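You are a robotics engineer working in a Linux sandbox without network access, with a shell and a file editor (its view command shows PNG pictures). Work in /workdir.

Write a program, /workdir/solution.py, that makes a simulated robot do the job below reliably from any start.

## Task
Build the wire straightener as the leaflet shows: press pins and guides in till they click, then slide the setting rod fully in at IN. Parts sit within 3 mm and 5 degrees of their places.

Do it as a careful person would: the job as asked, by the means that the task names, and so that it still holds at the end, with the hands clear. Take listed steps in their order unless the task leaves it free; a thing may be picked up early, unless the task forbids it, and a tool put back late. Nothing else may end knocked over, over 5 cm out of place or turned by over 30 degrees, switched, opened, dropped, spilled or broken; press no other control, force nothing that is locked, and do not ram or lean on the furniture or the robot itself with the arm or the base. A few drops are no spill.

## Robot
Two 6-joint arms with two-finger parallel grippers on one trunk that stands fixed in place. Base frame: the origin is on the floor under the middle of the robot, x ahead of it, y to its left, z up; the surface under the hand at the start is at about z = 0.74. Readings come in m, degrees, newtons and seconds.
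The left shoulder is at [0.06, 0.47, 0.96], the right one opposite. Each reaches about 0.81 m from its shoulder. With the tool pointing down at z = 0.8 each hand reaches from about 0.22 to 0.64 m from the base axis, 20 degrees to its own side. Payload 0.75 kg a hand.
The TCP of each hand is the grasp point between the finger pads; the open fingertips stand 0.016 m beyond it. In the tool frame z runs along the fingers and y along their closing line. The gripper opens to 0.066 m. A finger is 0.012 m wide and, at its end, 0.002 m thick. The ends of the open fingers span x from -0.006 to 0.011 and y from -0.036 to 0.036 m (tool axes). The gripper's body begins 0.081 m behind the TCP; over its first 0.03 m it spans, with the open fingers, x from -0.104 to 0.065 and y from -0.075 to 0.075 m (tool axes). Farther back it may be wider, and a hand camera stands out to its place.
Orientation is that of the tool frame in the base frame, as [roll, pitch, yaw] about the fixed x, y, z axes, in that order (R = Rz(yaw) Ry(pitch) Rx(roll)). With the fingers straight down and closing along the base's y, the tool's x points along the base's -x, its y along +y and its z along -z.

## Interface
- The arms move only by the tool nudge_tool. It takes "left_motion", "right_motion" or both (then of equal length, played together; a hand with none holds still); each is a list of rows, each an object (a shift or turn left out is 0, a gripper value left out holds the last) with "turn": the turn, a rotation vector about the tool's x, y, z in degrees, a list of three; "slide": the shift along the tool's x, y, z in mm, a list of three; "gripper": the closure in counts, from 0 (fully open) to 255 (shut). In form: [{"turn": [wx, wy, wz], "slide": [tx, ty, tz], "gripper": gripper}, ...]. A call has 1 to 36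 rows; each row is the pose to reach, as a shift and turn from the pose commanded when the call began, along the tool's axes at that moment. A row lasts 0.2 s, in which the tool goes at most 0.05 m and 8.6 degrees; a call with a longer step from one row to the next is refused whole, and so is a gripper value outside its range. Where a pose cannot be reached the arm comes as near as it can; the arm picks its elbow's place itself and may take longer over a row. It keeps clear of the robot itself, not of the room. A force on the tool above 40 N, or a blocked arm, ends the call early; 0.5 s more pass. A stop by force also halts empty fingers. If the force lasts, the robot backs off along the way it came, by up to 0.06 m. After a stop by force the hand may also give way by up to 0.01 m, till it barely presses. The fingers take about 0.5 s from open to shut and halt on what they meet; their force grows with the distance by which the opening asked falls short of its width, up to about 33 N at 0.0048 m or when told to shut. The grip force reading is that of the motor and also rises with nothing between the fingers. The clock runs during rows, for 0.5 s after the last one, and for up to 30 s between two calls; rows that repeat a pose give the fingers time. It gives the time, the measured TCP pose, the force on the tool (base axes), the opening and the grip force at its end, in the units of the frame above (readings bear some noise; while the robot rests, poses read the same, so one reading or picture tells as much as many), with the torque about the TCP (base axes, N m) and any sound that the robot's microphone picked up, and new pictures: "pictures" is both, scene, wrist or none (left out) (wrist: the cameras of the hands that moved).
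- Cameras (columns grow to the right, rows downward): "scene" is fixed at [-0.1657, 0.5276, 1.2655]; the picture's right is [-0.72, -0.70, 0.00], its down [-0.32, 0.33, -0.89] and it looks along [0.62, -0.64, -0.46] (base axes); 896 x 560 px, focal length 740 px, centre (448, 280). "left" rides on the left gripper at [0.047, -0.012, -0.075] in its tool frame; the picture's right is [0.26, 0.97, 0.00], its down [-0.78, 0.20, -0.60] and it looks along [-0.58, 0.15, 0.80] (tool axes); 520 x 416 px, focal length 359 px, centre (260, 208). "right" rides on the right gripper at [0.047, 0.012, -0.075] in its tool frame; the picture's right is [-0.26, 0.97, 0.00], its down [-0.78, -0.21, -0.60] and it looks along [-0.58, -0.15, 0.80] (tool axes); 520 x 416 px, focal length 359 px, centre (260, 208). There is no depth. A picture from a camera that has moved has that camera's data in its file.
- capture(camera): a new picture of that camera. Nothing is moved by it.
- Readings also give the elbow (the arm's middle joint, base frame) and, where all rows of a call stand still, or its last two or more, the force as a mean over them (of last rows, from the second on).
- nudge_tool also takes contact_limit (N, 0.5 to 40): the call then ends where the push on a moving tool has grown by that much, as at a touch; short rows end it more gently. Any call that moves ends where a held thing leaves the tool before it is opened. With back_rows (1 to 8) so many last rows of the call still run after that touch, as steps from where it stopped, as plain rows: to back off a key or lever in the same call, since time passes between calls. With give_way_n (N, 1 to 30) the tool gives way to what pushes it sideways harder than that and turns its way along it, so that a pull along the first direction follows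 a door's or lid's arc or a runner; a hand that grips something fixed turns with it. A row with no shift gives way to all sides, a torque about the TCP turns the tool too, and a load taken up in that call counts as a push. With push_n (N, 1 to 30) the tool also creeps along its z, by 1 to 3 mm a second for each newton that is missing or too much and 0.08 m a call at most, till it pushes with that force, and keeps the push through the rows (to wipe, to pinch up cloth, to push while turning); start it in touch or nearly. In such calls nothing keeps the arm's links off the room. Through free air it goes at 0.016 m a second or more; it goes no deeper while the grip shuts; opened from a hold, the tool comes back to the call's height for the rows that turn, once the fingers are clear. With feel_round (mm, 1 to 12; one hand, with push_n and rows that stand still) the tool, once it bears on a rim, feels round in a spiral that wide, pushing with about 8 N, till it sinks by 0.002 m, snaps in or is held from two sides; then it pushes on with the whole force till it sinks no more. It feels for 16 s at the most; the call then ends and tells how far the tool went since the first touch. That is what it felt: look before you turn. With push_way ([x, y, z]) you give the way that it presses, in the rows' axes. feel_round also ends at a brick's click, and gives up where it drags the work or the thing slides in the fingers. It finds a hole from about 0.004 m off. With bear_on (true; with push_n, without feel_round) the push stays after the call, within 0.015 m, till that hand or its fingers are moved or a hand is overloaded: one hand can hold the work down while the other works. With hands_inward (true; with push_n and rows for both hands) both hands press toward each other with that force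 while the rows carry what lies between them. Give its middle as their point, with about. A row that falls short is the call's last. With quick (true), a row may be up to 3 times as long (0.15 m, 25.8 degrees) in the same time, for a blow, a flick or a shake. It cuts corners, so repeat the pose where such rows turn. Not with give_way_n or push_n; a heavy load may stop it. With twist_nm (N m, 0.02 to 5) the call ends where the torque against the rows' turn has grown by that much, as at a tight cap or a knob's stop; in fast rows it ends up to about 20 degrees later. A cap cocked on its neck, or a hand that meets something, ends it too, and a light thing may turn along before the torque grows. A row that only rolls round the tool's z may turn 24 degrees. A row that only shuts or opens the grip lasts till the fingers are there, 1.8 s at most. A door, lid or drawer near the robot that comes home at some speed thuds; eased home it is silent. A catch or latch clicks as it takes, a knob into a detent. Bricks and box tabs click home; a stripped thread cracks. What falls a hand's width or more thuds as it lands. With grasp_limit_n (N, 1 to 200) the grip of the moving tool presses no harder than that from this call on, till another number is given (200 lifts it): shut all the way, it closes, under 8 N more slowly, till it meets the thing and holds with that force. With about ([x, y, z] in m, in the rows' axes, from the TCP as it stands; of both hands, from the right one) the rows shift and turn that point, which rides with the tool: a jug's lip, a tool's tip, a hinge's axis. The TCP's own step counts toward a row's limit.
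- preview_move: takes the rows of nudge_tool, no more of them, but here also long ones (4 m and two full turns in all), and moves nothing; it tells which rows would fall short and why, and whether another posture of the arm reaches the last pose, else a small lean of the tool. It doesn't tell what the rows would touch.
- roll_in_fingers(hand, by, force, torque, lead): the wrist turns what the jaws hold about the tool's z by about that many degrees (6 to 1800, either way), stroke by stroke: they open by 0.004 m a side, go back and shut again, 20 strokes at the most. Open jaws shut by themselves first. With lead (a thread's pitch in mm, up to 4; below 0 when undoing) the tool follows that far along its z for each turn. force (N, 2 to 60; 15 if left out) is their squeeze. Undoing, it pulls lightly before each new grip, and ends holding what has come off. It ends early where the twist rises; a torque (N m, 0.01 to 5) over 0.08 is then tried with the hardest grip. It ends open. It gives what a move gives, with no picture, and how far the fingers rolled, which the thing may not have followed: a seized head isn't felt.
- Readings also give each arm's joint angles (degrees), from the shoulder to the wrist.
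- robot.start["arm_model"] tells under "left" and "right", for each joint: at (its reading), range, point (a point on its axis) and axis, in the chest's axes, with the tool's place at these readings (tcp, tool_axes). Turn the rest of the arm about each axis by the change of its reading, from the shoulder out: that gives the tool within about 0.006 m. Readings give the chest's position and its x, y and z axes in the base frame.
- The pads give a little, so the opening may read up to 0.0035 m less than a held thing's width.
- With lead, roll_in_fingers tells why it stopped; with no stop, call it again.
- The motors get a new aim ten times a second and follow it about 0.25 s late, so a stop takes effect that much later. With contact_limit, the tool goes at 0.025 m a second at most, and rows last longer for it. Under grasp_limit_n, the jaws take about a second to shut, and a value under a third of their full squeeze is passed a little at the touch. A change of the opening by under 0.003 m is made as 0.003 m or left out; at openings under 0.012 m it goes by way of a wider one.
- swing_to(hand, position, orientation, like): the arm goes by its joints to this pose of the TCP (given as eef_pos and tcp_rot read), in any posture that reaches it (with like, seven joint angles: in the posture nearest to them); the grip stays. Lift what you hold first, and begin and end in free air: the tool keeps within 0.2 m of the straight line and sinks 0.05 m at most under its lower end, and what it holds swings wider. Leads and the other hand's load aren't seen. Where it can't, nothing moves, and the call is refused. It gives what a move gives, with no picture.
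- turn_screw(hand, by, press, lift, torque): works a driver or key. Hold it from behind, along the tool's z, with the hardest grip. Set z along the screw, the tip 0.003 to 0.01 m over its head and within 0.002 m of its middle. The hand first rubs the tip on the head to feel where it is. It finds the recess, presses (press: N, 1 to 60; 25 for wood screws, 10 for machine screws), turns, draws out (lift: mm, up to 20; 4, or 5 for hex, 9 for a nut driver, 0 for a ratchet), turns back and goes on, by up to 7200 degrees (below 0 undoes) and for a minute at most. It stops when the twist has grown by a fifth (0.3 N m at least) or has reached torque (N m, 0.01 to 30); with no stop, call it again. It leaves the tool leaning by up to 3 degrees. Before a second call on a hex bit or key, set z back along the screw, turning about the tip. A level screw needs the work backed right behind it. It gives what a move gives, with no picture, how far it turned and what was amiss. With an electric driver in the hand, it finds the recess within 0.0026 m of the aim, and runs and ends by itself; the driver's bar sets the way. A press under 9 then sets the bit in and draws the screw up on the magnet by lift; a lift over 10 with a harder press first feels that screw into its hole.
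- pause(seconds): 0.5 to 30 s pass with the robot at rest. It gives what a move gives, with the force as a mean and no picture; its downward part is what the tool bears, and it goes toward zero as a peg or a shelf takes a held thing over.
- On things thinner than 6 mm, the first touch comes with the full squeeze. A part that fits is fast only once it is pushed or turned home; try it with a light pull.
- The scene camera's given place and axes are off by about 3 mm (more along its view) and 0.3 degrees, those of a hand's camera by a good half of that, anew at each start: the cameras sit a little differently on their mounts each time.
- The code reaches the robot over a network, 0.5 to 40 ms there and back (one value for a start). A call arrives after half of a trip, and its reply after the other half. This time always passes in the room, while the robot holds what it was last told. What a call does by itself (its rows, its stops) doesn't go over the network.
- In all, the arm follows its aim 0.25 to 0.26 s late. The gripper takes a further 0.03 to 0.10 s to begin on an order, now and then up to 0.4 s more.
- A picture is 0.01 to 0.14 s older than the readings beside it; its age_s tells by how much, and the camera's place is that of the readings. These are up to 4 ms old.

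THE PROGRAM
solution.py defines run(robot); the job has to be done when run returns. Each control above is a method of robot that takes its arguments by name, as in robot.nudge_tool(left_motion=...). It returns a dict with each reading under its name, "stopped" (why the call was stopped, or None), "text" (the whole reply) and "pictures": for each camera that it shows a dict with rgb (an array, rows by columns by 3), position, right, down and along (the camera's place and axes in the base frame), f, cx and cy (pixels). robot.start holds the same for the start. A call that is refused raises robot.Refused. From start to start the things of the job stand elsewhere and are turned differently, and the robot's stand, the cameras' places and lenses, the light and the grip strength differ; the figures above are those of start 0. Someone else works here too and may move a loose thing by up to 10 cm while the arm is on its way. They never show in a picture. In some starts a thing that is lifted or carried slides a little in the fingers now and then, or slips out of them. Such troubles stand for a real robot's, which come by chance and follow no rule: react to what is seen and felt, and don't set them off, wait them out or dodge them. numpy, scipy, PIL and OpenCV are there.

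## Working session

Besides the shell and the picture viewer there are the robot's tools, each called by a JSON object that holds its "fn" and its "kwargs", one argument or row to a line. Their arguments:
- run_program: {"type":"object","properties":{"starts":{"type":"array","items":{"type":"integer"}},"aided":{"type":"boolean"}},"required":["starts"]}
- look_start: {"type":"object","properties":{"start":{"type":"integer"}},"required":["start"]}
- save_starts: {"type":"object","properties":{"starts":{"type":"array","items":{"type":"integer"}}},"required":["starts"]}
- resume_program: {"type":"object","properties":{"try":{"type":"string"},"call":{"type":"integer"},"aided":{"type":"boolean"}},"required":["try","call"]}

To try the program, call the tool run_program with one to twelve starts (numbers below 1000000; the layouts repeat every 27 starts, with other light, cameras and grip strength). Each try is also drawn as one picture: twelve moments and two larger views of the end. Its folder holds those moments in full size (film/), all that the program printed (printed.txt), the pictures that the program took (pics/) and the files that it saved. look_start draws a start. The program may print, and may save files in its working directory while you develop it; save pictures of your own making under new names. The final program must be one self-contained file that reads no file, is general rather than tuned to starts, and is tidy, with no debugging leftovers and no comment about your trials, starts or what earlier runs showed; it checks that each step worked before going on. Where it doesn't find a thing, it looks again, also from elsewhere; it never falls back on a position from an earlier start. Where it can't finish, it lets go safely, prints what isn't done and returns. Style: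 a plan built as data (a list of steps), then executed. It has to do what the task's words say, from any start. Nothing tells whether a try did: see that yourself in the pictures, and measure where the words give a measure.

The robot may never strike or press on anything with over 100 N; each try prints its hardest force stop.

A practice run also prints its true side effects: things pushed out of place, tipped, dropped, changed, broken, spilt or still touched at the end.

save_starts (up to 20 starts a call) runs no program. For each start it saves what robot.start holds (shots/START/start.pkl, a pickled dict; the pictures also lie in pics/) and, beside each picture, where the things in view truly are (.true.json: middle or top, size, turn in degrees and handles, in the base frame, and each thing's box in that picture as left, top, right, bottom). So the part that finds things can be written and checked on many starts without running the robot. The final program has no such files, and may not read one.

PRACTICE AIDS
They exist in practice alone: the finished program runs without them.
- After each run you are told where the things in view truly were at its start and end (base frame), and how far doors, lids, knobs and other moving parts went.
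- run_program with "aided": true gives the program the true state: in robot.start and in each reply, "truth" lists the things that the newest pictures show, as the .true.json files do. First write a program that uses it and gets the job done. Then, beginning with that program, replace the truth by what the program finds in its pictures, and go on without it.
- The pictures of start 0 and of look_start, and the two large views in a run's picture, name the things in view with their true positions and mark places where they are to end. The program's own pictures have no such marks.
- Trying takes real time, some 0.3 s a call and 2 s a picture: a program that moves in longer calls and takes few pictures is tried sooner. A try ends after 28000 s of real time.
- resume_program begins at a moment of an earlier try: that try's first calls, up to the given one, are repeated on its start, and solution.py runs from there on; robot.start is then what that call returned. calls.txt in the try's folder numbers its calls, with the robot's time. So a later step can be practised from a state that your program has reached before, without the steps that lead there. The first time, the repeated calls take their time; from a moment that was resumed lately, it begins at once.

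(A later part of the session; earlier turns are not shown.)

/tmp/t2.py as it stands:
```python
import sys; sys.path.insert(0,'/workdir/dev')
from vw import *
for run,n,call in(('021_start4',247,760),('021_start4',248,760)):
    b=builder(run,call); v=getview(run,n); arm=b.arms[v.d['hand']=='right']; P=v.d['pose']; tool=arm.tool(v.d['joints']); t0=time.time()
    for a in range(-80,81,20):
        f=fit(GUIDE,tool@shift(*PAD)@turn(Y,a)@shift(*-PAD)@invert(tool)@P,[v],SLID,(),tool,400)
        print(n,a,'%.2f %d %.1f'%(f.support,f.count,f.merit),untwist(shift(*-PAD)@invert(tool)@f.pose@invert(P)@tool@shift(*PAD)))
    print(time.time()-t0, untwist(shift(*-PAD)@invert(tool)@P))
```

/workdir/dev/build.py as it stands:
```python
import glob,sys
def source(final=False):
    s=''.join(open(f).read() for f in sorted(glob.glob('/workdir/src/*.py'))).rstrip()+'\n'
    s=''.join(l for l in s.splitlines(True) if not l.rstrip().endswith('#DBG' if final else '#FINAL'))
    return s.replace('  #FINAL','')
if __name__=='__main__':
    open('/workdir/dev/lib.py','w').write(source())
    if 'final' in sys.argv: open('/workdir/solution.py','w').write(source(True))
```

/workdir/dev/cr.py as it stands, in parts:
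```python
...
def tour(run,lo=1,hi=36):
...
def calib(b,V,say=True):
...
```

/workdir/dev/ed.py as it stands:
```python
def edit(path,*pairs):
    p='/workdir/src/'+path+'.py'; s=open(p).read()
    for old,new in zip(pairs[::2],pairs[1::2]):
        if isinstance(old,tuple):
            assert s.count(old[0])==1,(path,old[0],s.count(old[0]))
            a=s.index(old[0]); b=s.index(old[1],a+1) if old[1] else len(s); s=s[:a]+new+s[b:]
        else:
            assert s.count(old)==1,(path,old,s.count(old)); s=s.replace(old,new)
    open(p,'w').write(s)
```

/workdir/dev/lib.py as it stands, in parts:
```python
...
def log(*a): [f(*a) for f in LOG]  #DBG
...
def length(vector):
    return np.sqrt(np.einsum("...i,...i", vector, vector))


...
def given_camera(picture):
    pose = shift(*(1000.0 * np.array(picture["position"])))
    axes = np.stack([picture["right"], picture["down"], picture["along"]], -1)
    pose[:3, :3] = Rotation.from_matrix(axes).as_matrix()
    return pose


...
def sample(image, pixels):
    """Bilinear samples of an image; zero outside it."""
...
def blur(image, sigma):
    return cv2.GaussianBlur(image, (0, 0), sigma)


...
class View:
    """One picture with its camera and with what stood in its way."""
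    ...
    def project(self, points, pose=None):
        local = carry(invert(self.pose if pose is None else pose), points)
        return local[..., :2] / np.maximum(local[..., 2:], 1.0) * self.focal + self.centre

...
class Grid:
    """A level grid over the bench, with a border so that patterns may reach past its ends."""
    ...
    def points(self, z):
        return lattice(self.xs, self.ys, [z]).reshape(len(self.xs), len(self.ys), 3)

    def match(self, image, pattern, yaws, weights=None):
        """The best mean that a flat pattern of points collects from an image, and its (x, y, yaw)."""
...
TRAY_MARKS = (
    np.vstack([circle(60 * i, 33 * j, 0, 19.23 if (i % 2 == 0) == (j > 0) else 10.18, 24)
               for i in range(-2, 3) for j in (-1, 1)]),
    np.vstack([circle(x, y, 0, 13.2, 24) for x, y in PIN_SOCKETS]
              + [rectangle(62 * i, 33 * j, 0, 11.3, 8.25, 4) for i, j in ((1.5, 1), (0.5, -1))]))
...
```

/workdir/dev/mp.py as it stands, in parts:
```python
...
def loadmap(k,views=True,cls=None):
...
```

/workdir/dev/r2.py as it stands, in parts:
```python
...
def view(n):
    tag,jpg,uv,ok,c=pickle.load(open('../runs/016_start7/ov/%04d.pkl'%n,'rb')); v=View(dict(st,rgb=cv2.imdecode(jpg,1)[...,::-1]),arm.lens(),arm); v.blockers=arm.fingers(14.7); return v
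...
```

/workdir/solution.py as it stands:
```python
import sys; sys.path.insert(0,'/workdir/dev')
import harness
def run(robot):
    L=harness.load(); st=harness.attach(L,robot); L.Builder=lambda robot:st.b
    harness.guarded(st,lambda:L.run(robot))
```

```bash
cd /workdir; cat src/e_models.py; cat dev/vw.py dev/t2.py dev/cr.py dev/harness.py
```

```text
# ------------------------------------------------------------------ the things on the bench

def edged(edges, first, second, chamfer=0.0):
    """Edges with the normals of the two faces that meet there and the width of their chamfer."""
    columns = [np.broadcast_to(column, (len(edges), 3)) for column in (first, second)]
    return np.hstack([edges, *columns, np.full((len(edges), 1), chamfer)])


def rim(radius, z, side, end, chamfer=0.0, count=24):
    """A round edge between a wall (facing out: 1, in: -1) and an end (up: 1, down: -1)."""
    edges = circle(0, 0, z, radius, count)
    return edged(edges, side * edges[:, :3] * [1, 1, 0] / radius, end * UP, chamfer)


def drawn(edges, normal=UP):
    """Edges that lie within one face."""
    return edged(edges, normal, normal)


def block(half, step, chamfer=0.0):
    """The twelve edges of a block about the origin."""
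    axes, edges = np.eye(3), []
    for k in range(3):
        along, count = axes[k] * (half[k] - chamfer), max(2, round(2 * half[k] / step))
        for i, j in zip(*combinations((1, -1), (1, -1))):
            first, second = i * axes[k - 1], j * axes[k - 2]
            middle = (first + second) * half
            edges.append(edged(line(middle - along, middle + along, count), first, second, chamfer))
    return np.vstack(edges)


def placed(pose, edges):
    result = edges.copy()
    result[:, :3] = carry(pose, edges[:, :3])
    result[:, 3:12] = (edges[:, 3:12].reshape(-1, 3) @ pose[:3, :3].T).reshape(-1, 9)
    return result


@dataclass(eq=False)
class Model:
    """What a kind of thing looks like and what room it takes."""
    name: str
    solids: list
    edges: np.ndarray
    barrels: tuple = ()   # radius, two heights and point count of each round wall about z
    paints: tuple = ()
    rests: tuple = ()     # ways to lie on a level top: height, tilt, roll, and the yaw that repeats it
    support: float = 0.5  # from which a fit to it counts
    bore: tuple = ()      # radius and half length of a bore along z
    ends: tuple = (0,)    # turns about x that change little of its looks

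    @cached_property
    def shape(self):
        return Shape(np.vstack([solid.corners for solid in self.solids]), self.solids)

    @cached_property
    def core(self):
        """Points just inside the material."""
        return (self.edges[:, :3] - 1.5 * (self.edges[:, 6:9] + self.edges[:, 9:12]))[::3]

    @cached_property
    def leanings(self):
        """Ways to lean on something, given like the rests."""
        tilts = {"pin": (35, 50, 65, 95, 110, 125, 145), "guide": range(22, 180, 22), "rod": (82, 94, 100)}
        return [(-carry(turn(Y, tilt) @ turn(Z, roll), self.shape.points)[:, Z].min(), tilt, roll, 360)
                for tilt in tilts.get(self.name, (15, 30, 45, 60, 75))
                for roll in ((0, 45, 90, 135) if self.name == "guide" else (0,))]

    def outline(self, eye):
        """Points and tangents of the edges that an eye in the model's frame sees."""
        corners, tangents, first, second = (self.edges[:, k:k + 3] for k in (0, 3, 6, 9))
        chamfer, rays = self.edges[:, 12], unit(eye - corners)
        on_first, on_second = (rays * first).sum(-1), (rays * second).sum(-1)
        on_chamfer = 0.7 * (on_first + on_second)
        single = chamfer * on_chamfer < 0.004 * length(eye - corners)
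        middle = np.where((on_first > 0) & (on_second > 0), 0.5, (on_first > 0) == (on_chamfer > 0))
        edges = []
        for share, chosen in ((middle[:, None], single & (np.maximum(on_first, on_second) > 0.12)),
                              (0.0, ~single), (1.0, ~single)):
            points = corners - chamfer[:, None] * (share * first + (1 - share) * second)
            edges.append(np.hstack([points, tangents, corners])[chosen])
        for radius, low, high, count in self.barrels:
            if length(eye[:2]) > radius + 0.2 * abs(eye[Z]):
                for side in (1, -1):
                    angle = np.arctan2(eye[Y], eye[X]) + side * np.arccos(radius / length(eye[:2]))
                    x, y = radius * np.cos(angle), radius * np.sin(angle)
                    contour = line((x, y, low), (x, y, high), count)
                    edges.append(np.hstack([contour, contour[:, :3]]))
        edges = np.vstack(edges)
        for solid in self.solids:
            edges = edges[~solid.hides(eye, edges[:, 6:], -0.3)]
        return np.vstack([edges[:, :6], self.far_rim(eye)]) if self.bore else edges[:, :6]

    def far_rim(self, eye):
        """What the eye sees of the bore's far end by looking through it."""
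        radius, half = self.bore
        far = circle(0, 0, -np.sign(eye[Z]) * half, radius, 20)
        near = far[:, :3] + (eye - far[:, :3]) * 2 * half / (abs(eye[Z]) + half)
        return far[length(near[:, :2]) < radius - 0.4]


def blocks(name, extents, step):
    """A model made of boxes."""
    edges = [placed(shift(*np.mean(extent, 1)), block(np.diff(extent)[:, 0] / 2, step)) for extent in extents]
    return Model(name, [box(*extent) for extent in extents], np.vstack(edges))


BUSH = Model("bush", [drum(8, (-10, 10))],
             np.vstack([rim(radius, 10 * end, side, end, chamfer, count) for end in (1, -1)
                        for radius, side, chamfer, count in ((8, 1, 0.75, 24), (5.15, -1, 0.7, 16))]),
             ((8, -9, 9, 8),), ("bronze", "orange"), ((10, 0, 0, 1), (8, 90, 0, 180)), 0.55, (5.15, 9.3))
ROLLER = Model("roller", [drum(17, (-7.5, 7.5), 24)],
               np.vstack([rim(radius, 7.5 * end, side, end, chamfer, count) for end in (1, -1)
                          for radius, side, chamfer, count in ((17, 1, 0.45, 36), (8.2, -1, 0.75, 20))]),
               ((17, 4, 7, 2), (17, -7, -4, 2)), ("plain",), ((7.5, 0, 0, 1), (17, 90, 0, 180)), 0.6, (8.2, 6.75))
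PIN = Model("pin", [drum(11, (10, 20)), drum(5, (-20, 10), 10)],
            np.vstack([rim(10.8, 20, 1, 1, 0.6, 28), rim(10.8, 10, 1, -1, 0.5, 28), rim(5, -20, 1, -1, 1.0, 12)]),
            ((10.8, 10.5, 19, 4), (5, -16, 9, 11)), ("plain",), ((8.8, 79, 0, 360), (8, 0, 0, 1), (20, 180, 0, 1)))
WIRE_HOLE = shift(z=4.5)
GUIDE = Model("guide", [box((-6, 6), (-9, 9), (-13.4, 13.2))],
              np.vstack([placed(shift(z=-0.15), block(np.array([6, 9, 13.3]), 2.6, 0.35))] + [
                  placed(WIRE_HOLE @ turn(Y, 90 * side), drawn(circle(0, 0, 6, 5.5, 24))) for side in (1, -1)] + [
                  placed(turn(Z, yaw), drawn(line((x, -y, -4.5), (x, y, -4.5), 9), (1.0, 0.0, 0.0)))
                  for yaw, x, y in ((0, 6, 9), (90, 9, 6), (180, 6, 9), (270, 9, 6))]), (), ("brass",),
              ((6, 90, 0, 360), (13.4, 0, 0, 180), (9, 90, 90, 360), (13.2, 180, 0, 180)), ends=(0, 180))
GUIDE_FOOT = lattice([0], (-5, 0, 5), (-8, -11))
ROD_TIP = 193.0
ROD = Model("rod", [drum(6.5, (-15, 15))] + [drum(2, zs, 6) for zs in pairwise(np.linspace(-ROD_TIP, -15, 9))],
            np.vstack([rim(6.4, 15, 1, 1, 0.8, 20), rim(6.4, -15, 1, -1, 0.8, 20), rim(2, -ROD_TIP, 1, -1, 0.5, 6)]),
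            ((6.4, -14, 14, 10), (2, -186, -16, 30)), ("red",), ((6.5, 88.5, 0, 360),), 0.45)

ROW = 17.25
HOLES = [(-50.0, ROW), (-25.0, -ROW), (0.0, ROW), (25.0, -ROW), (50.0, ROW)]
SLOTS = (-79.0, 79.0)
BED_TOP = BENCH + 22.0
BED = Model("bed", [box((-90, 90), (-36, 36), (-22, 0))],
            np.vstack([placed(shift(z=-11), block(np.array([90, 36, 11]), 7.0, 0.5))]
                      + [drawn(circle(x, y, 0, 9.0, 20)) for x, y in HOLES]
                      + [drawn(rectangle(x, 0, 0, 7.1, 10.1, 3.5)) for x in SLOTS]), (), ("orange", "bronze"))
TRAYS = [blocks("tray", [((-x, x), (-y, y), (-16, 0))], 10.0) for x, y in TRAY_SIZES]
STAND = blocks("stand", [((-72, 72), (-24, 24), (0, 8)), ((53, 62), (-12, 12), (8, 32)),
                         ((-62, -53), (-12, 12), (8, 32))], 5.0)
STAND.paints = ("blue",)

# The bench from its near left corner, with the next station's tray, parts and leaflet.
STATION = blocks("station", [((50, 350), (-785, -653), (0, 16))], 14.0)
STATION.edges = np.vstack([STATION.edges, drawn(line((0, 0, 0), (420, 0, 0), 30)),
                           drawn(line((0, 0, 0), (0, -700, 0), 45))])
STATION.solids += [box((0, 900), (-1500, 0), (-200, 0)), box((58, 342), (-1100, -663), (16, 48)),
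                   box((295, 350), (-778, -728), (16, 155)), box((385, 600), (-1200, -685), (0, 270))]
LEAFLET = Model("leaflet",
                [Solid([[x, y, z] for y in (-210, 210) for x, z in ((0, 0), (0, 4.5), (146, 262.5), (200, 0))])],
                placed(shift(z=4.5) @ turn(Y, 29.5), drawn(np.vstack(
                    [line((0, -210, 0), (0, 210, 0), 30)]
                    + [line((0, y, 0), (0, y, 150), 20) for y in (-210, 210)]), (-1.0, 0.0, 0.0))))


@dataclass(eq=False)
class Thing:
    model: Model
    pose: np.ndarray

    @property
    def place(self):
        return place_of(self.pose)

    @property
    def solids(self):
        return [solid.at(self.pose) for solid in self.model.solids]


@dataclass
class Assembly:
    """Things that stand fixed to each other and are fitted to pictures as one."""
    members: list

    def outline(self, eye):
        solids = [(thing, solid) for thing in self.members for solid in thing.solids]
        edges = []
        for thing in self.members:
            own = np.hstack(posed(thing.pose, thing.model.outline(carry(invert(thing.pose), eye[None])[0])))
            for owner, solid in solids:
                if owner is not thing:
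                    own = own[~solid.hides(eye, own[:, :3], -0.3)]
            edges.append(own)
        return np.vstack(edges)


def sighted(model, pose, view, others):
    """The model's edges that a view shows, in the model's frame."""
    edges = model.outline(carry(invert(pose), view.eye[None])[0])
    return edges[view.shows(carry(pose, edges[:, :3]), others)]


def agreement(view, poses, edges, slack):
    """How well the picture's edges run within `slack` mm of a model's, summed for each pose."""
    scale = view.focal / length(view.eye - place_of(poses[0]))
    return view.agreement(*view.normals(*posed(poses, edges)), slack * scale).sum(-1)


@dataclass
class Fit:
    pose: np.ndarray
    support: float   # the share of the edges in view that were found
    count: int       # how many edge points were in view

    @property
    def merit(self):
        return (self.support - 0.3) * np.sqrt(self.count)


def compared(fits):
    """Scores of rival fits; edges that only some of them have in view speak neither for nor against the others."""
    supports, counts = np.array([(found.support, found.count) for found in fits]).T
    return (supports - 0.5) * counts / max(counts.max(), 1)


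def fit(model, pose, views, spread, others=(), axes=None, draws=0):
    """The pose near a given one at which the model's edges lie on those of the pictures.

    `spread` tells how far the pose may be off, along and about `axes` (the base axes if left out).
    """
    pivot = shift(*place_of(pose))
    if axes is not None:
        pivot[:3, :3] = axes[:3, :3]
    spread = np.maximum(spread, 1e-3)
    known = {}

    def poses(rows):
        return pivot @ twist(rows) @ invert(pivot) @ pose

    def edges_at(x):
        if not known or abs((x - known["at"]) * [1, 1, 1, 0.5, 0.5, 0.5]).max() > 1.5:
            edges = {view: sighted(model, poses(x), view, others) for view in views}
            known.update(at=x, edges={view: seen for view, seen in edges.items() if len(seen) >= 6})
        return known["edges"]

    def misfit(rows):
        moves = poses(rows)
        return np.concatenate([((view.project(carry(moves, points)) - pixels) * normals).sum(-1)
                               for view, points, pixels, normals in matches], -1)

    starts = np.zeros((1, 6))
    edges = edges_at(starts[0])
    if not edges:
        return Fit(pose, 0.0, 0)
    if draws:
        noise = np.random.default_rng(0).normal(size=(draws, 6))
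        noise[0] = 0.0
        for narrowing, kept in ((1.0, 6), (0.35, 4), (0.12, 2)):
            guesses = (starts[:, None] + narrowing * spread * noise[:draws // len(starts)]).reshape(-1, 6)
            slack = 0.5 * narrowing * spread[:3].max()
            scores = sum(agreement(view, poses(guesses), seen[::1 + len(seen) // 50], slack)
                         for view, seen in edges.items())
            starts = guesses[np.argsort(-scores)[:kept]]
            edges = edges_at(starts[0]) or edges
    best = Fit(pose, 0.0, 0)
    for x in starts:
        for reach in (4.0, 2.5, 1.5):
            edges = edges_at(x)
            matches = []
            for view, seen in edges.items():
                pixels, normals = view.normals(*posed(poses(x), seen))
                offset, clarity = view.edge_search(pixels, normals, reach)
                found = clarity > 0.25
                matches.append((view, seen[found, :3], (pixels + offset[:, None] * normals)[found], normals[found]))
            if not matches:
                break
            x, _, left = solve(misfit, spread, x, 0.3 + reach / 4, 2)
        else:
            count = sum(map(len, edges.values()))
            support = np.exp(-0.5 * left ** 2).sum() / count
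            if support > best.support:
                best = Fit(poses(x), support, count)
    return best


def fit_part(model, pose, views, spread, others=(), axes=None, draws=0):
    """Like `fit`; a guide whose hole is in view is also tried end for end, about its middle and about that hole."""
    def merit(found):
        foot = carry(found.pose, GUIDE_FOOT)
        paints = [paint for view in views for paint in view.paint_at(foot)[view.shows(foot, others)] if paint]
        brass = (paints.count(PAINT_NUMBERS["brass"]) + 1) / (len(paints) + 2)
        return found.merit + 3.0 * brass + 0.6 * found.pose[Z, Z]   # it seldom stands on its head

    found = fit(model, pose, views, spread, others, axes, draws)
    if model is GUIDE and any(abs(unit(view.eye - place_of(pose)) @ found.pose[:3, X]) > 0.3 for view in views):
        flipped = max((fit(model, found.pose @ pivot @ turn(X, 180) @ invert(pivot), views, spread, others, axes)
                       for pivot in (np.eye(4), WIRE_HOLE)), key=merit)
        return flipped if merit(flipped) > merit(found) + 0.5 else found
    return found
from mp import *
import harness,lib
def rec(run,n): return pickle.load(open(sorted(glob.glob('/workdir/runs/%s*'%run))[0]+'/ov/%04d.pkl'%n,'rb'))
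def getview(run,n):
    tag,jpg,uv,ok,c,d=rec(run,n); v=View(dict(rgb=cv2.imdecode(jpg,1)[...,::-1],f=d['f'],cx=d['c'][0]+.5,cy=d['c'][1]+.5),d['cam'])
    v.blockers=[Solid(a.astype(float),b.astype(float)) for a,b in d['blockers']]; v.joints=d['joints']; v.d=d; return v
def builder(run,call):
    P=pickle.load(open(sorted(glob.glob('/workdir/runs/%s*'%run))[0]+'/points.pkl','rb')); d=P[max(k for k in P if k<=call)]
    b=Builder(FakeRobot(pickle.load(open(d['origin'],'rb'))['start'])); harness.restore(lib,b,d); return b
from cr import *
np.set_printoptions(precision=3,suppress=True,linewidth=200)
grid = Grid((200.0, 750.0), (-560.0, 560.0), 2.5, 170.0); plane = grid.points(TRAY_TOP)
M=maps(); out=[]
for d in sorted(glob.glob('/workdir/runs/02[2-7]_*'))[int(sys.argv[1])::2]:
    fs=sorted(glob.glob(d+'/pics/00[03]_scene.png'))
    if len(fs)<2: continue
    b,_=loadmap(int(d.split('start')[-1])%27,False,Builder); T=np.array([t.place for t in b.scene.trays])
    V=[View(p,given_camera(p)) for p in map(pic,fs)]
    lines = np.max([sample(view.marks, view.project(plane)) for view in V], 0)
    lines = blur(np.minimum(lines, 0.4), 1.0); lines -= blur(lines, 3.5); s=''
    for k,marks in enumerate(TRAY_MARKS):
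        near=length(plane-T[k])<170; far=length(plane-T[k])>110
        a=grid.match(lines*near,marks[::2],np.arange(-40.,40.1,2)); c=grid.match(lines*far,marks[::2],np.arange(-40.,40.1,2))
        o=grid.match(lines*far*(length(plane-T[1-k])>150),marks[::2],np.arange(-40.,40.1,2))
        s+=' | %.3f err %2.0f other %.3f %.3f (%4.0f %4.0f)'%(a[0],length(np.subtract(a[1][:2],T[k,:2])),c[0],o[0],*o[1][:2])
    print(d.split('/')[-1],s,flush=True)
"""replay a run's survey from its pictures"""
from mp import *
import json,os,sys
from PIL import Image
def pic(f):
    d=json.load(open(f[:-4]+'.json')); d['rgb']=np.array(Image.open(f).convert('RGB')); return d
def start_of(d):
    if os.path.exists(d+'/map.pkl'): return pickle.load(open(d+'/map.pkl','rb'))['start']
    im=pic(d+'/pics/000_left.png')
    n=int(d.split('start')[-1])
    for f in [f'/workdir/shots/{n}/start.pkl']*os.path.exists(f'/workdir/shots/{n}/start.pkl')+sorted(glob.glob('/workdir/dbg/starts/*.pkl'))[::-1]:
        s=pickle.load(open(f,'rb')); s=s.get('start',s)
        if np.allclose(s['pictures']['left']['position'],im['position'],atol=2e-4) and np.allclose(s['pictures']['scene']['position'],pic(d+'/pics/000_scene.png')['position'],atol=2e-4): return s
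def tour(run,lo=1,hi=36):
    d=sorted(glob.glob('/workdir/runs/%s*'%run))[0]; b=Builder(FakeRobot(start_of(d))); V=list(b.first_views)
    for a in b.arms: a.joints=PARKED.copy()
    for f in sorted(glob.glob(d+'/pics/*.png')):
        n,c=os.path.basename(f)[:-4].split('_')[:2]
        if not lo<=int(n)<=hi: continue
        p=pic(f)
        if c=='scene': V.append(b.rig.scene_view(b.camera,dict(pictures={c:p})))
        else:
            arm=b.arms[c=='right']; b.other(arm).joints=PARKED.copy(); arm.joints=arm.nominal_joints(given_camera(p)@invert(arm.mount)); V.append(b.look(arm,dict(pictures={c:p})))
    return b,V
def calib(b,V,say=True):
    trays=find_trays([v for v in V if v.arm is None]); c=Calibration(b.arms,b.camera,trays)
    if say: print('trays',trays.ravel())
    used=[]
    for v in V:
        ok=c.add(v); used+=[v]*ok
        if say: print('  ',v.arm and v.arm.hand,ok,ok and int(c.sightings[v][0].sum()),ok and '%.2f'%np.median(abs(c.misfit({v:c.sightings[v]},c.values))))
    m=c.polish(V)
    print('polish %.3f'%m,[sum(v.arm is a for v in used) for a in b.arms],' '.join('%d/%.2f'%(c.sightings[v][0].sum(),np.median(abs(c.misfit({v:c.sightings[v]},c.values))) if c.sightings[v][0].any() else 0) for v in V))
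    if say: print(c.values/c.SPREAD)
    return c
if __name__=='__main__':
    np.set_printoptions(precision=1,suppress=True,linewidth=200)
    b,V=tour(sys.argv[1],*map(int,sys.argv[2:])); calib(b,V)
"""Development wrapper: logs, overlays, state dumps and resuming."""
import sys,pickle,time,traceback,os,types,shutil,glob
def load():
    lib=types.ModuleType('lib'); sys.modules['lib']=lib; src=open('/workdir/dev/lib.py').read(); open('lib.py','w').write(src); exec(compile(src,os.path.abspath('lib.py'),'exec'),lib.__dict__); return lib
class GiveUp(Exception): pass
def allseats(L): return L.BUSHES+L.ROLLERS+L.PINS+L.GUIDES+[L.WIRE_PATH]
class Proxy:
    def __init__(s,robot,st,start=None): s.r=robot; s.st=st; s.start=start or robot.start; s.Refused=robot.Refused
    def __getattr__(s,name):
        f=getattr(s.r,name)
        def g(**a):
            r=f(**a); s.st.count+=1
            for l in r.get('text','').split('\n'):
                if l.startswith('heard') or 'out of reach' in l or 'short' in l: print('      [%s]'%l[:200],file=s.st.f)
            if r.get('stopped'): print('      [STOPPED %s]'%r['stopped'][:200],file=s.st.f)
            return r
        return g
def state(L,b):
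    S=allseats(L); sc=b.scene; fit=list(sc.fitted.values())
    return dict(errors=[a.errors for a in b.arms],commands=[a.command for a in b.arms],sure=[a.reckoned for a in b.arms],joints=[a.joints for a in b.arms],tints=[b.tints.get(a) for a in b.arms+[None]],
      things=[(t.model.name,t.pose) for t in sc.things() if t not in fit],fitted=[(S.index(k),t.pose) for k,t in sc.fitted.items()],done=[S.index(k) for k in sc.seated],clicks=b.rig.clicks,scene_pose=b.calibration.scene_pose())
def restore(L,b,d):
    S=allseats(L); M={m.name:m for m in list(L.KIT)+[L.STATION,L.LEAFLET,L.STAND,L.BED]}
    sc=b.scene=L.Scene(L.np.array([P for n,P in d['things'] if n=='tray']))
    for n,P in d['things']:
        if n in('station','leaflet','stand','bed'): setattr(sc,n,L.Thing(M[n],P))
        elif n!='tray': sc.loose.append(L.Thing(M[n],P))
    sc.fitted={S[k]:L.Thing(S[k].model,P) for k,P in d['fitted']}; sc.seated={S[k] for k in d['done']}; b.done=set(L.PLAN[:1]); b.rig.clicks=d.get('clicks',0)
    for a,e,c,s,q in zip(b.arms,d['errors'],d['commands'],d['sure'],d['joints']): a.errors,a.command,a.reckoned,a.joints=e,c,99,q
    b.tints=dict(zip(b.arms+[None],d['tints'])); b.calibration=types.SimpleNamespace(scene_pose=lambda:d['scene_pose'])
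def attach(L,robot,cls=None):
    np,cv2=L.np,L.cv2; f=open('log.txt','w'); calls=[]; n=[0]; os.makedirs('ov',exist_ok=True); st=types.SimpleNamespace(b=None,calls=calls,f=f,count=0,points={})
    L.LOG.append(lambda *a:print(*(('%.2f'%x if isinstance(x,float) else x) for x in a),file=f,flush=True))
    def show(tag,views,model,pose,others):
        for view in views:
            e=L.sighted(model,pose,view,others); uv,nn=view.normals(*L.posed(pose,e))
            if len(e): off,cl=view.edge_search(uv,nn,1.5)
            else: off=cl=np.zeros(0)
            n[0]+=1; pickle.dump((tag,cv2.imencode('.jpg',view.rgb[...,::-1],[1,95])[1],uv,(cl>.25)&(abs(off)<1),view.project(L.place_of(pose)[None])[0],
                dict(cam=view.pose,f=view.focal,c=view.centre,pose=pose,model=getattr(model,'name','assembly'),joints=view.joints,hand=view.arm and view.arm.hand,opening=view.arm and view.arm.opening,blockers=[(s.corners.astype('f4'),s.planes.astype('f4')) for s in view.blockers])),open('ov/%04d.pkl'%n[0],'wb'))
            print('      #%d c%d'%(n[0],st.count),file=f)
    L.SHOW.append(show); play=L.Rig.play
    def play2(self,arm,commands,opening=None,picture=False):
        q0=arm.joints.copy()
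        try: return play(self,arm,commands,opening,picture)
        finally:
            r=self.reply; J=arm.jacobian(arm.joints); F=np.array(r[arm.hand+'_ft_force']); T=np.array(r[arm.hand+'_ft_torque'])
            calls.append((arm.hand,sys._getframe(1).f_code.co_name,sys._getframe(2).f_code.co_name,q0,np.array(commands)[-3:],arm.joints.copy(),J[:3].T@F*np.degrees(.001)+J[3:].T@T,F,bool(st.b and st.b.hold),st.count))
    L.Rig.play=play2
    start=None; found=None
    if robot.start['time_s']>1:
        for p in sorted(glob.glob('/workdir/runs/*/points.pkl')):
            for k,d in pickle.load(open(p,'rb')).items():
                if abs(d['time']-robot.start['time_s'])<15 and max(abs(np.subtract(robot.start[h+'_eef_pos'],d['eef'][h])).max() for h in('left','right'))<3e-4: found=(p,k,d)
        start=pickle.load(open(found[2]['origin'],'rb'))['start']; st.count=found[1]; print('RESUMED',found[:2],file=f)
    b=st.b=(cls or L.Builder)(Proxy(robot,st,start)); mb=b.map_bench; st.origin=None
    if found: restore(L,b,found[2]); b.rig.note(robot.start); b.rig.clicks=found[2].get('clicks',0); st.origin=found[2]['origin']; b.done|=set(L.PLAN[:2])
    def m(views):
        b.scene=mb(views); dump(L,b,views,'map.pkl'); L.log('MAP missing',[b.scene.missing(m) for m in L.KIT],'bed',b.scene.bed.place,L.heading(b.scene.bed.pose[:3,0])); return b.scene
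    b.map_bench=m
    def checkpoint(b,goal):
        if b.scene and not b.hold:
            S=allseats(L); r=b.rig.reply; print('POINT c%d t%.0f'%(st.count,r['time_s']),(goal.model.name,S.index(goal)) if goal in S else '','done',len(b.scene.seated),file=f,flush=True)
            st.points[st.count]=dict(state(L,b),time=r['time_s'],eef={h:r[h+'_eef_pos'] for h in('left','right')},origin=st.origin); pickle.dump(st.points,open('points.pkl','wb'))
    L.CHECKPOINT=checkpoint; rec=b.recover; st.setbacks=0; t0=robot.start['time_s']
    def recover(*a):
        st.setbacks+=1
        st.msgs=getattr(st,'msgs',[])+[str(a[0].args[0])[:30]]
        if len(st.msgs)>3 and len(set(st.msgs[-4:]))==1: raise GiveUp
        if st.setbacks>st.most or b.rig.reply['time_s']-t0>st.limit: raise GiveUp
        return rec(*a)
    b.recover=recover; st.most,st.limit=12,2000
    if not found:
        os.makedirs('/workdir/dbg/starts',exist_ok=True); st.origin='/workdir/dbg/starts/%d_%d.pkl'%(time.time(),abs(hash(tuple(robot.start['left_eef_pos'])))%10**8)
        pickle.dump(dict(start={k:v for k,v in robot.start.items() if k!='truth'}),open(st.origin,'wb'))
    return st
def dump(L,e,views,name):
    cv2=L.cv2; s={k:v for k,v in e.rig.robot.start.items() if k!='truth'}
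    pickle.dump(dict(state(L,e),start=s,views=[(None if v.arm is None else e.arms.index(v.arm),v.joints,v.pose,cv2.imencode('.png',v.rgb)[1],v.focal,v.centre,[(b.corners,b.planes) for b in v.blockers]) for v in views]),open(name,'wb'))
def guarded(st,fn):
    try: fn()
    except GiveUp: print('GAVE UP',file=st.f); print('GAVE UP (dev limit)')
    except Exception: print(traceback.format_exc(),file=st.f,flush=True); print('EXCEPTION')
    finally:
        pickle.dump(st.calls,open('calls.pkl','wb')); print('END cpu %.0f sim %.0f calls %d rss %d'%(time.process_time(),st.b.rig.reply['time_s'],st.count,__import__('resource').getrusage(0).ru_maxrss/1024),file=st.f,flush=True)
```

```bash
cd /workdir/dev; export OMP_NUM_THREADS=1; cat > t3.py <<'E'
from mp import *
from PIL import Image
np.set_printoptions(precision=2,suppress=True,linewidth=200)
for d in sorted(glob.glob('/workdir/runs/02[3-7]_*')):
    s=''
    for c in ('scene','left','right'):
        fs=sorted(glob.glob(d+'/pics/0[0-2]?_%s.png'%c))[1:11]; m=[];lo=[]
        for f in fs:
            a=np.array(Image.open(f).convert('RGB')).astype(np.float32)[::4,::4]; w=np.log((a[...,0]+5)/(a[...,2]+5)); m.append(np.percentile(w,[50,75])); lo.append(np.percentile(w,4))
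        if m: s+=' | %s %.2f..%.2f p75 %.2f..%.2f lo %.2f'%(c[0],np.min(m,0)[0],np.max(m,0)[0],np.min(m,0)[1],np.max(m,0)[1],np.median(lo))
    print(d.split('/')[-1],s)
E
python t3.py
```

```text
023_start108  | s 0.12..0.12 p75 0.16..0.16 lo -0.07 | l 0.23..0.35 p75 0.34..0.40 lo -0.30 | r 0.14..0.26 p75 0.28..0.32 lo -0.34
023_start109  | s 0.11..0.11 p75 0.17..0.17 lo -0.20 | l 0.00..0.17 p75 0.12..0.22 lo -0.46 | r 0.11..0.26 p75 0.24..0.31 lo -0.35
023_start110  | s 0.24..0.24 p75 0.33..0.33 lo 0.00 | l 0.23..0.37 p75 0.34..0.41 lo -0.27 | r 0.23..0.39 p75 0.38..0.44 lo -0.23
023_start111  | s 0.26..0.26 p75 0.36..0.36 lo -0.10 | l 0.23..0.34 p75 0.32..0.40 lo -0.29 | r 0.17..0.33 p75 0.33..0.38 lo -0.30
023_start113  | s 0.13..0.13 p75 0.22..0.22 lo -0.09 | l 0.11..0.21 p75 0.20..0.31 lo -0.41 | r 0.14..0.27 p75 0.28..0.33 lo -0.33
023_start115  | s 0.17..0.17 p75 0.26..0.26 lo -0.28 | l 0.25..0.36 p75 0.34..0.46 lo -0.24 | r 0.13..0.29 p75 0.27..0.35 lo -0.34
023_start116  | s 0.19..0.19 p75 0.29..0.29 lo -0.32 | l 0.23..0.35 p75 0.35..0.41 lo -0.27 | r 0.13..0.27 p75 0.28..0.34 lo -0.34
023_start118  | s 0.24..0.24 p75 0.33..0.33 lo -0.28 | l 0.17..0.27 p75 0.25..0.33 lo -0.33 | r 0.18..0.32 p75 0.30..0.38 lo -0.30
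023_start125  | s 0.19..0.19 p75 0.31..0.31 lo -0.12 | l 0.24..0.34 p75 0.35..0.41 lo -0.26 | r 0.25..0.36 p75 0.38..0.56 lo -0.21
023_start128  | s 0.07..0.07 p75 0.14..0.14 lo -0.34 | l 0.11..0.23 p75 0.21..0.29 lo -0.43 | r 0.05..0.21 p75 0.21..0.24 lo -0.43
024_start108 
025_start1000  | s 0.20..0.20 p75 0.28..0.28 lo -0.10 | l 0.11..0.23 p75 0.20..0.28 lo -0.43 | r 0.16..0.30 p75 0.30..0.34 lo -0.32
025_start1003  | s 0.17..0.17 p75 0.28..0.28 lo 0.00 | l 0.24..0.35 p75 0.35..0.41 lo -0.28 | r 0.14..0.29 p75 0.29..0.34 lo -0.31
025_start1005  | s 0.20..0.20 p75 0.31..0.31 lo -0.25 | l 0.12..0.24 p75 0.23..0.29 lo -0.39 | r 0.13..0.28 p75 0.29..0.32 lo -0.32
025_start1008  | s 0.29..0.29 p75 0.35..0.35 lo -0.20 | l 0.14..0.25 p75 0.23..0.30 lo -0.40 | r 0.17..0.31 p75 0.32..0.36 lo -0.31
025_start1009  | s 0.02..0.02 p75 0.11..0.11 lo -0.37 | l -0.02..0.11 p75 0.10..0.16 lo -0.54 | r 0.03..0.18 p75 0.19..0.23 lo -0.45
025_start1010  | s 0.08..0.08 p75 0.13..0.13 lo -0.29 | l 0.12..0.25 p75 0.23..0.29 lo -0.39 | r 0.23..0.35 p75 0.34..0.38 lo -0.27
025_start1011  | s 0.26..0.26 p75 0.36..0.36 lo -0.20 | l 0.21..0.32 p75 0.31..0.38 lo -0.30 | r 0.24..0.36 p75 0.36..0.41 lo -0.24
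025_start1013  | s 0.22..0.22 p75 0.29..0.29 lo 0.06 | l 0.21..0.33 p75 0.31..0.37 lo -0.28 | r 0.15..0.27 p75 0.28..0.32 lo -0.32
025_start1016  | s 0.24..0.24 p75 0.33..0.33 lo -0.06 | l 0.20..0.34 p75 0.32..0.41 lo -0.31 | r 0.23..0.39 p75 0.38..0.43 lo -0.29
025_start1018  | s 0.16..0.16 p75 0.27..0.27 lo -0.28 | l 0.07..0.18 p75 0.16..0.24 lo -0.43 | r 0.13..0.25 p75 0.27..0.30 lo -0.36
026_start1026  | s 0.10..0.10 p75 0.16..0.16 lo -0.13 | l 0.11..0.24 p75 0.21..0.27 lo -0.40 | r 0.12..0.22 p75 0.24..0.28 lo -0.37
026_start1031  | s 0.24..0.24 p75 0.31..0.31 lo -0.19 | l 0.19..0.32 p75 0.31..0.37 lo -0.31 | r 0.19..0.32 p75 0.32..0.38 lo -0.28
026_start1034  | s 0.33..0.33 p75 0.43..0.43 lo -0.18 | l 0.26..0.39 p75 0.37..0.45 lo -0.24 | r 0.22..0.34 p75 0.35..0.41 lo -0.26
026_start1039  | s 0.18..0.18 p75 0.26..0.26 lo 0.00 | l 0.21..0.34 p75 0.33..0.41 lo -0.27 | r 0.17..0.32 p75 0.31..0.36 lo -0.30
026_start1042  | s 0.14..0.14 p75 0.22..0.22 lo -0.18 | l 0.10..0.21 p75 0.18..0.27 lo -0.39 | r 0.07..0.22 p75 0.22..0.26 lo -0.39
026_start1043  | s 0.05..0.05 p75 0.14..0.14 lo -0.45 | l 0.11..0.25 p75 0.24..0.32 lo -0.39 | r 0.15..0.30 p75 0.29..0.34 lo -0.37
026_start1047  | s 0.19..0.19 p75 0.29..0.29 lo -0.25 | l 0.05..0.18 p75 0.13..0.26 lo -0.44 | r 0.17..0.29 p75 0.30..0.34 lo -0.32
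026_start1049  | s 0.18..0.18 p75 0.31..0.31 lo -0.30 | l 0.17..0.30 p75 0.27..0.36 lo -0.35 | r 0.13..0.29 p75 0.29..0.33 lo -0.36
026_start1051  | s 0.08..0.08 p75 0.15..0.15 lo -0.15 | l 0.19..0.32 p75 0.31..0.37 lo -0.33 | r 0.13..0.30 p75 0.29..0.34 lo -0.30
026_start1052  | s 0.26..0.26 p75 0.33..0.33 lo -0.15 | l 0.04..0.14 p75 0.11..0.23 lo -0.45 | r 0.23..0.36 p75 0.35..0.41 lo -0.22
027_start1055  | s 0.06..0.06 p75 0.17..0.17 lo -0.32 | l 0.12..0.26 p75 0.22..0.31 lo -0.35 | r 0.22..0.40 p75 0.36..0.45 lo -0.23
027_start1056  | s 0.21..0.21 p75 0.27..0.27 lo -0.16 | l 0.23..0.36 p75 0.34..0.41 lo -0.28 | r 0.21..0.32 p75 0.33..0.38 lo -0.31
027_start1060  | s 0.06..0.06 p75 0.13..0.13 lo -0.42 | l 0.09..0.22 p75 0.18..0.30 lo -0.39 | r 0.17..0.33 p75 0.30..0.36 lo -0.30
027_start1068  | s 0.20..0.20 p75 0.25..0.25 lo -0.04 | l 0.07..0.19 p75 0.15..0.25 lo -0.43 | r 0.16..0.32 p75 0.31..0.35 lo -0.31
027_start1069  | s 0.15..0.15 p75 0.22..0.22 lo -0.09 | l 0.00..0.11 p75 0.06..0.17 lo -0.51 | r 0.08..0.23 p75 0.23..0.29 lo -0.36
027_start1070  | s 0.00..0.00 p75 0.08..0.08 lo -0.37 | l 0.00..0.15 p75 0.12..0.21 lo -0.52 | r 0.06..0.22 p75 0.20..0.25 lo -0.44
027_start1071  | s 0.33..0.33 p75 0.46..0.46 lo 0.00 | l 0.27..0.38 p75 0.40..0.43 lo -0.21 | r 0.28..0.38 p75 0.36..0.41 lo -0.14
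027_start1073  | s 0.10..0.10 p75 0.17..0.17 lo -0.40 | l 0.04..0.19 p75 0.15..0.23 lo -0.47 | r 0.09..0.24 p75 0.25..0.28 lo -0.38
027_start1075  | s 0.30..0.30 p75 0.38..0.38 lo -0.23 | l 0.21..0.33 p75 0.31..0.38 lo -0.29 | r 0.12..0.27 p75 0.27..0.31 lo -0.37
027_start1077  | s 0.16..0.16 p75 0.24..0.24 lo -0.35 | l 0.17..0.28 p75 0.26..0.34 lo -0.36 | r 0.16..0.30 p75 0.31..0.35 lo -0.30
```

```bash
cd /workdir/dev; export OMP_NUM_THREADS=1; cat > t4.py <<'E'
from cr import *
np.set_printoptions(precision=3,suppress=True,linewidth=200)
grid = Grid((200.0, 750.0), (-560.0, 560.0), 2.5, 170.0); plane = grid.points(TRAY_TOP)
def marks(v,margin):
    smooth = blur(v.rgb.astype(np.float32), 0.8)
    ground = cv2.morphologyEx(smooth, cv2.MORPH_OPEN, np.ones((7, 7), np.uint8))
    w=np.log((ground[...,0]+5)/(ground[...,2]+5))
    blue = w<(-0.14 if margin is None else np.percentile(w,75)-margin)
    return np.minimum(np.log((smooth[..., 0] + 8) / (ground[..., 0] + 8)), 0.8) * blue
for d in sorted(glob.glob('/workdir/runs/02[5-7]_*'))[int(sys.argv[1])::2]:
    fs=sorted(glob.glob(d+'/pics/00[03]_scene.png'))
    if len(fs)<2: continue
    b,_=loadmap(int(d.split('start')[-1])%27,False,Builder); T=np.array([t.place for t in b.scene.trays])
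    V=[View(p,given_camera(p)) for p in map(pic,fs)]; s=''
    for margin in (None,0.36,0.28):
      lines = np.max([sample(marks(view,margin), view.project(plane)) for view in V], 0)
      lines = blur(np.minimum(lines, 0.4), 1.0); lines -= blur(lines, 3.5); s+=' ||'
      for k,m in enumerate(TRAY_MARKS):
        near=length(plane-T[k])<170; far=length(plane-T[k])>110
        a=grid.match(lines*near,m[::2],np.arange(-40.,40.1,2)); c=grid.match(lines*far,m[::2],np.arange(-40.,40.1,2))
        s+=' %3.0f/%2.0f e%2.0f'%(1000*a[0],1000*c[0],length(np.subtract(a[1][:2],T[k,:2])))
    print(d.split('/')[-1],s,flush=True)
E
time (python t4.py 0 > o1 & python t4.py 1 > o2; wait); cat o1 o2 | sort
```

```text
025_start1000  || 108/34 e12  94/36 e15 || 106/34 e12  94/37 e15 || 105/35 e12  92/37 e15
025_start1003  || 103/29 e 8 111/31 e 7 || 110/36 e 8 111/33 e 7 || 111/37 e 8 110/32 e 7
025_start1005  || 130/46 e 7  95/35 e 5 || 131/47 e 7  98/37 e 5 || 133/46 e 7  98/39 e 5
025_start1008  || 143/52 e10 120/45 e 8 || 146/54 e10 123/44 e 8 || 146/54 e10 123/45 e 8
025_start1009  || 103/34 e 5  71/30 e 6 || 102/34 e 5  69/30 e 6 || 103/34 e 5  71/30 e 6
025_start1010  || 133/44 e 4  93/49 e 3 || 132/44 e 4  85/50 e 3 || 133/44 e 4  91/49 e 3
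025_start1011  || 113/34 e14 116/38 e14 || 114/34 e14 117/38 e14 || 115/35 e14 117/38 e14
025_start1013  || 138/51 e 2 111/45 e 4 || 136/51 e 2 111/43 e 4 || 135/50 e 2 111/40 e 4
025_start1016  || 118/39 e12 117/35 e15 || 117/38 e12 116/34 e15 || 117/38 e12 112/34 e15
025_start1018  || 132/48 e 6 113/37 e 5 || 133/49 e 6 113/37 e 5 || 133/49 e 6 111/37 e 7
026_start1026  || 138/50 e 4 117/49 e 4 || 138/50 e 4 117/48 e 4 || 139/51 e 4 117/49 e 4
026_start1031  || 104/35 e 9 106/34 e 9 || 106/35 e 9 106/32 e 9 || 108/35 e 9 106/35 e 9
026_start1034  || 116/39 e 9 143/40 e10 || 120/42 e 7 143/41 e10 || 119/41 e 7 143/40 e10
026_start1039  || 115/32 e 2  88/38 e 2 || 116/33 e 2  89/38 e 2 || 115/34 e 2  90/38 e 2
026_start1042  || 112/39 e 1 100/32 e 1 || 112/39 e 1 100/32 e 1 || 112/39 e 1 100/32 e 1
026_start1043  || 115/38 e 5 122/35 e 6 || 115/38 e 5 122/35 e 6 || 115/38 e 5 121/35 e 6
026_start1047  || 130/43 e 5 124/38 e 2 || 130/44 e 5 124/37 e 2 || 131/45 e 5 124/39 e 2
026_start1049  || 107/41 e 9 111/31 e 8 || 107/41 e 9 112/30 e 8 || 108/40 e 9 113/29 e 8
026_start1051  || 131/48 e 4  99/39 e 4 || 132/49 e 4  99/39 e 4 || 131/48 e 4 100/38 e 4
026_start1052  ||  82/28 e 8 104/34 e 4 ||  91/30 e11 104/49 e 4 ||  92/30 e11 104/47 e 4
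027_start1055  ||  98/39 e 6 117/34 e 2 ||  97/39 e 3 117/30 e 2 ||  98/38 e 6 117/34 e 2
027_start1056  || 118/37 e 9  89/46 e10 || 116/36 e 9  90/58 e10 || 123/41 e 9  91/61 e10
027_start1060  || 128/43 e 4 110/48 e 6 || 130/44 e 7 109/50 e 6 || 128/43 e 4 110/47 e 6
027_start1068  || 102/48 e 9 125/32 e 8 || 104/48 e 9 125/35 e 8 || 103/49 e 9 125/34 e 8
027_start1069  ||  97/35 e 2 114/29 e 6 ||  97/34 e 2 114/29 e 6 ||  95/35 e 2 114/30 e 6
027_start1070  || 132/45 e 5 108/36 e 3 || 135/46 e 5 109/37 e 3 || 133/46 e 5 109/36 e 3
027_start1071  ||   9/20 e123  66/15 e 2 || 107/38 e 5 101/33 e 2 || 107/39 e 5 101/34 e 2
027_start1073  || 115/39 e 5 148/37 e 4 || 115/40 e 5 148/37 e 4 || 115/39 e 5 148/38 e 4
027_start1075  || 127/49 e16 115/43 e11 || 130/49 e16 115/46 e11 || 129/49 e16 115/45 e11
027_start1077  || 103/25 e10  92/44 e 7 || 103/25 e10  92/44 e 7 || 108/33 e10  93/45 e 7
real	0m36.093s
user	1m5.149s
sys	0m3.549s
```

```bash
cd /workdir/dev; export OMP_NUM_THREADS=1; cat > c2.py <<'E'
from cr import *
for r in sys.argv[1:]:
    b,V=tour(r,1,30); print(r,end=' '); calib(b,V,False)
E
(python c2.py 027_start1070 027_start1075 > o1 & python c2.py 027_start1071 027_start1055 > o2; wait); cat o1 o2
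python - <<'E'
from ed import edit
edit('c_view','''        blue = (ground[..., 2] + 5) > 1.15 * (ground[..., 0] + 5)
''','''        warmth = np.log((ground[..., 0] + 5) / (ground[..., 2] + 5))
        blue = warmth < np.percentile(warmth, 75) - 0.36   # against the bench, whatever the camera's cast
''')
edit('d_calib','''    matches = [grid.match(lines, marks[::2], np.arange(-40.0, 40.1, 2.0)) for marks in TRAY_MARKS]
    if min(score for score, _ in matches) < 0.015:
        return None
    return np.array([place for _, place in matches])
''','''    scores, places = map(np.array, zip(*(grid.match(lines, marks[::2], np.arange(-40.0, 40.1, 2.0))
                                         for marks in TRAY_MARKS)))
    return places if scores.min() > 0.035 and length(np.subtract(*places[:, :2])) > 250.0 else None
''')
E
python build.py; (python c2.py 027_start1070 027_start1075 > o1 & python c2.py 027_start1071 027_start1055 > o2; wait); cat o1 o2
```

```text
027_start1070 polish 0.128 [11, 6] 303/0.10 229/0.09 146/0.11 279/0.09 186/0.11 195/0.11 101/0.90 100/0.16 44/0.21 103/0.10 203/0.09 191/0.13 117/0.18 67/0.91 122/0.20 140/0.12 21/0.26 5/1.15 6/0.35 66/0.12 135/0.17 97/0.28
027_start1075 polish 0.149 [10, 8] 358/0.10 229/0.09 153/0.05 351/0.10 155/0.15 142/0.28 92/0.17 120/0.27 10/0.71 83/0.27 170/0.77 120/0.12 84/0.31 109/0.26 140/0.25 136/0.17 44/0.56 38/0.16 98/0.13 63/0.26 144/0.12 153/0.08
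027_start1071 polish 0.092 [2, 3] 61/0.23 0/0.00 112/0.07 110/0.14 0/0.00 0/0.00 0/0.00 7/0.08 18/0.29 65/0.09 0/0.00 3/0.14 137/0.06 0/0.00 0/0.00 0/0.00 31/0.08 14/0.31 68/0.10 16/0.25 0/0.00 127/0.07
027_start1055 polish 0.098 [11, 4] 300/0.07 167/0.09 88/0.09 368/0.08 136/0.07 208/0.12 108/0.16 109/0.13 59/0.32 84/0.21 213/0.12 170/0.10 106/0.13 86/0.17 130/0.09 65/0.07 0/0.00 1/0.77 23/0.18 62/0.07 30/0.10
027_start1070 polish 0.128 [11, 6] 302/0.10 229/0.09 146/0.11 272/0.09 186/0.11 194/0.11 101/0.90 99/0.16 44/0.22 103/0.10 203/0.09 191/0.13 117/0.18 67/0.92 122/0.19 140/0.12 21/0.25 5/1.16 6/0.35 67/0.12 135/0.17 97/0.28
027_start1075 polish 0.149 [10, 8] 367/0.10 231/0.09 153/0.05 357/0.10 156/0.16 167/0.27 112/0.14 130/0.25 10/0.83 91/0.26 186/0.70 141/0.10 91/0.36 113/0.28 140/0.25 136/0.17 44/0.56 38/0.17 98/0.14 64/0.25 145/0.13 153/0.08
027_start1071 polish 0.108 [10, 5] 315/0.09 190/0.13 130/0.07 238/0.09 67/0.17 113/0.08 60/1.00 22/1.06 49/0.28 116/0.40 127/0.10 54/0.31 133/0.14 0/0.00 0/0.00 0/0.00 46/0.10 47/0.21 148/0.09 13/0.25 20/0.09 142/0.07
027_start1055 polish 0.099 [11, 7] 300/0.07 167/0.09 102/0.14 363/0.07 136/0.08 209/0.12 111/0.16 109/0.13 59/0.30 84/0.20 213/0.12 170/0.10 106/0.13 86/0.17 134/0.09 144/0.07 45/0.87 44/0.14 38/0.09 62/0.08 145/0.09
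```

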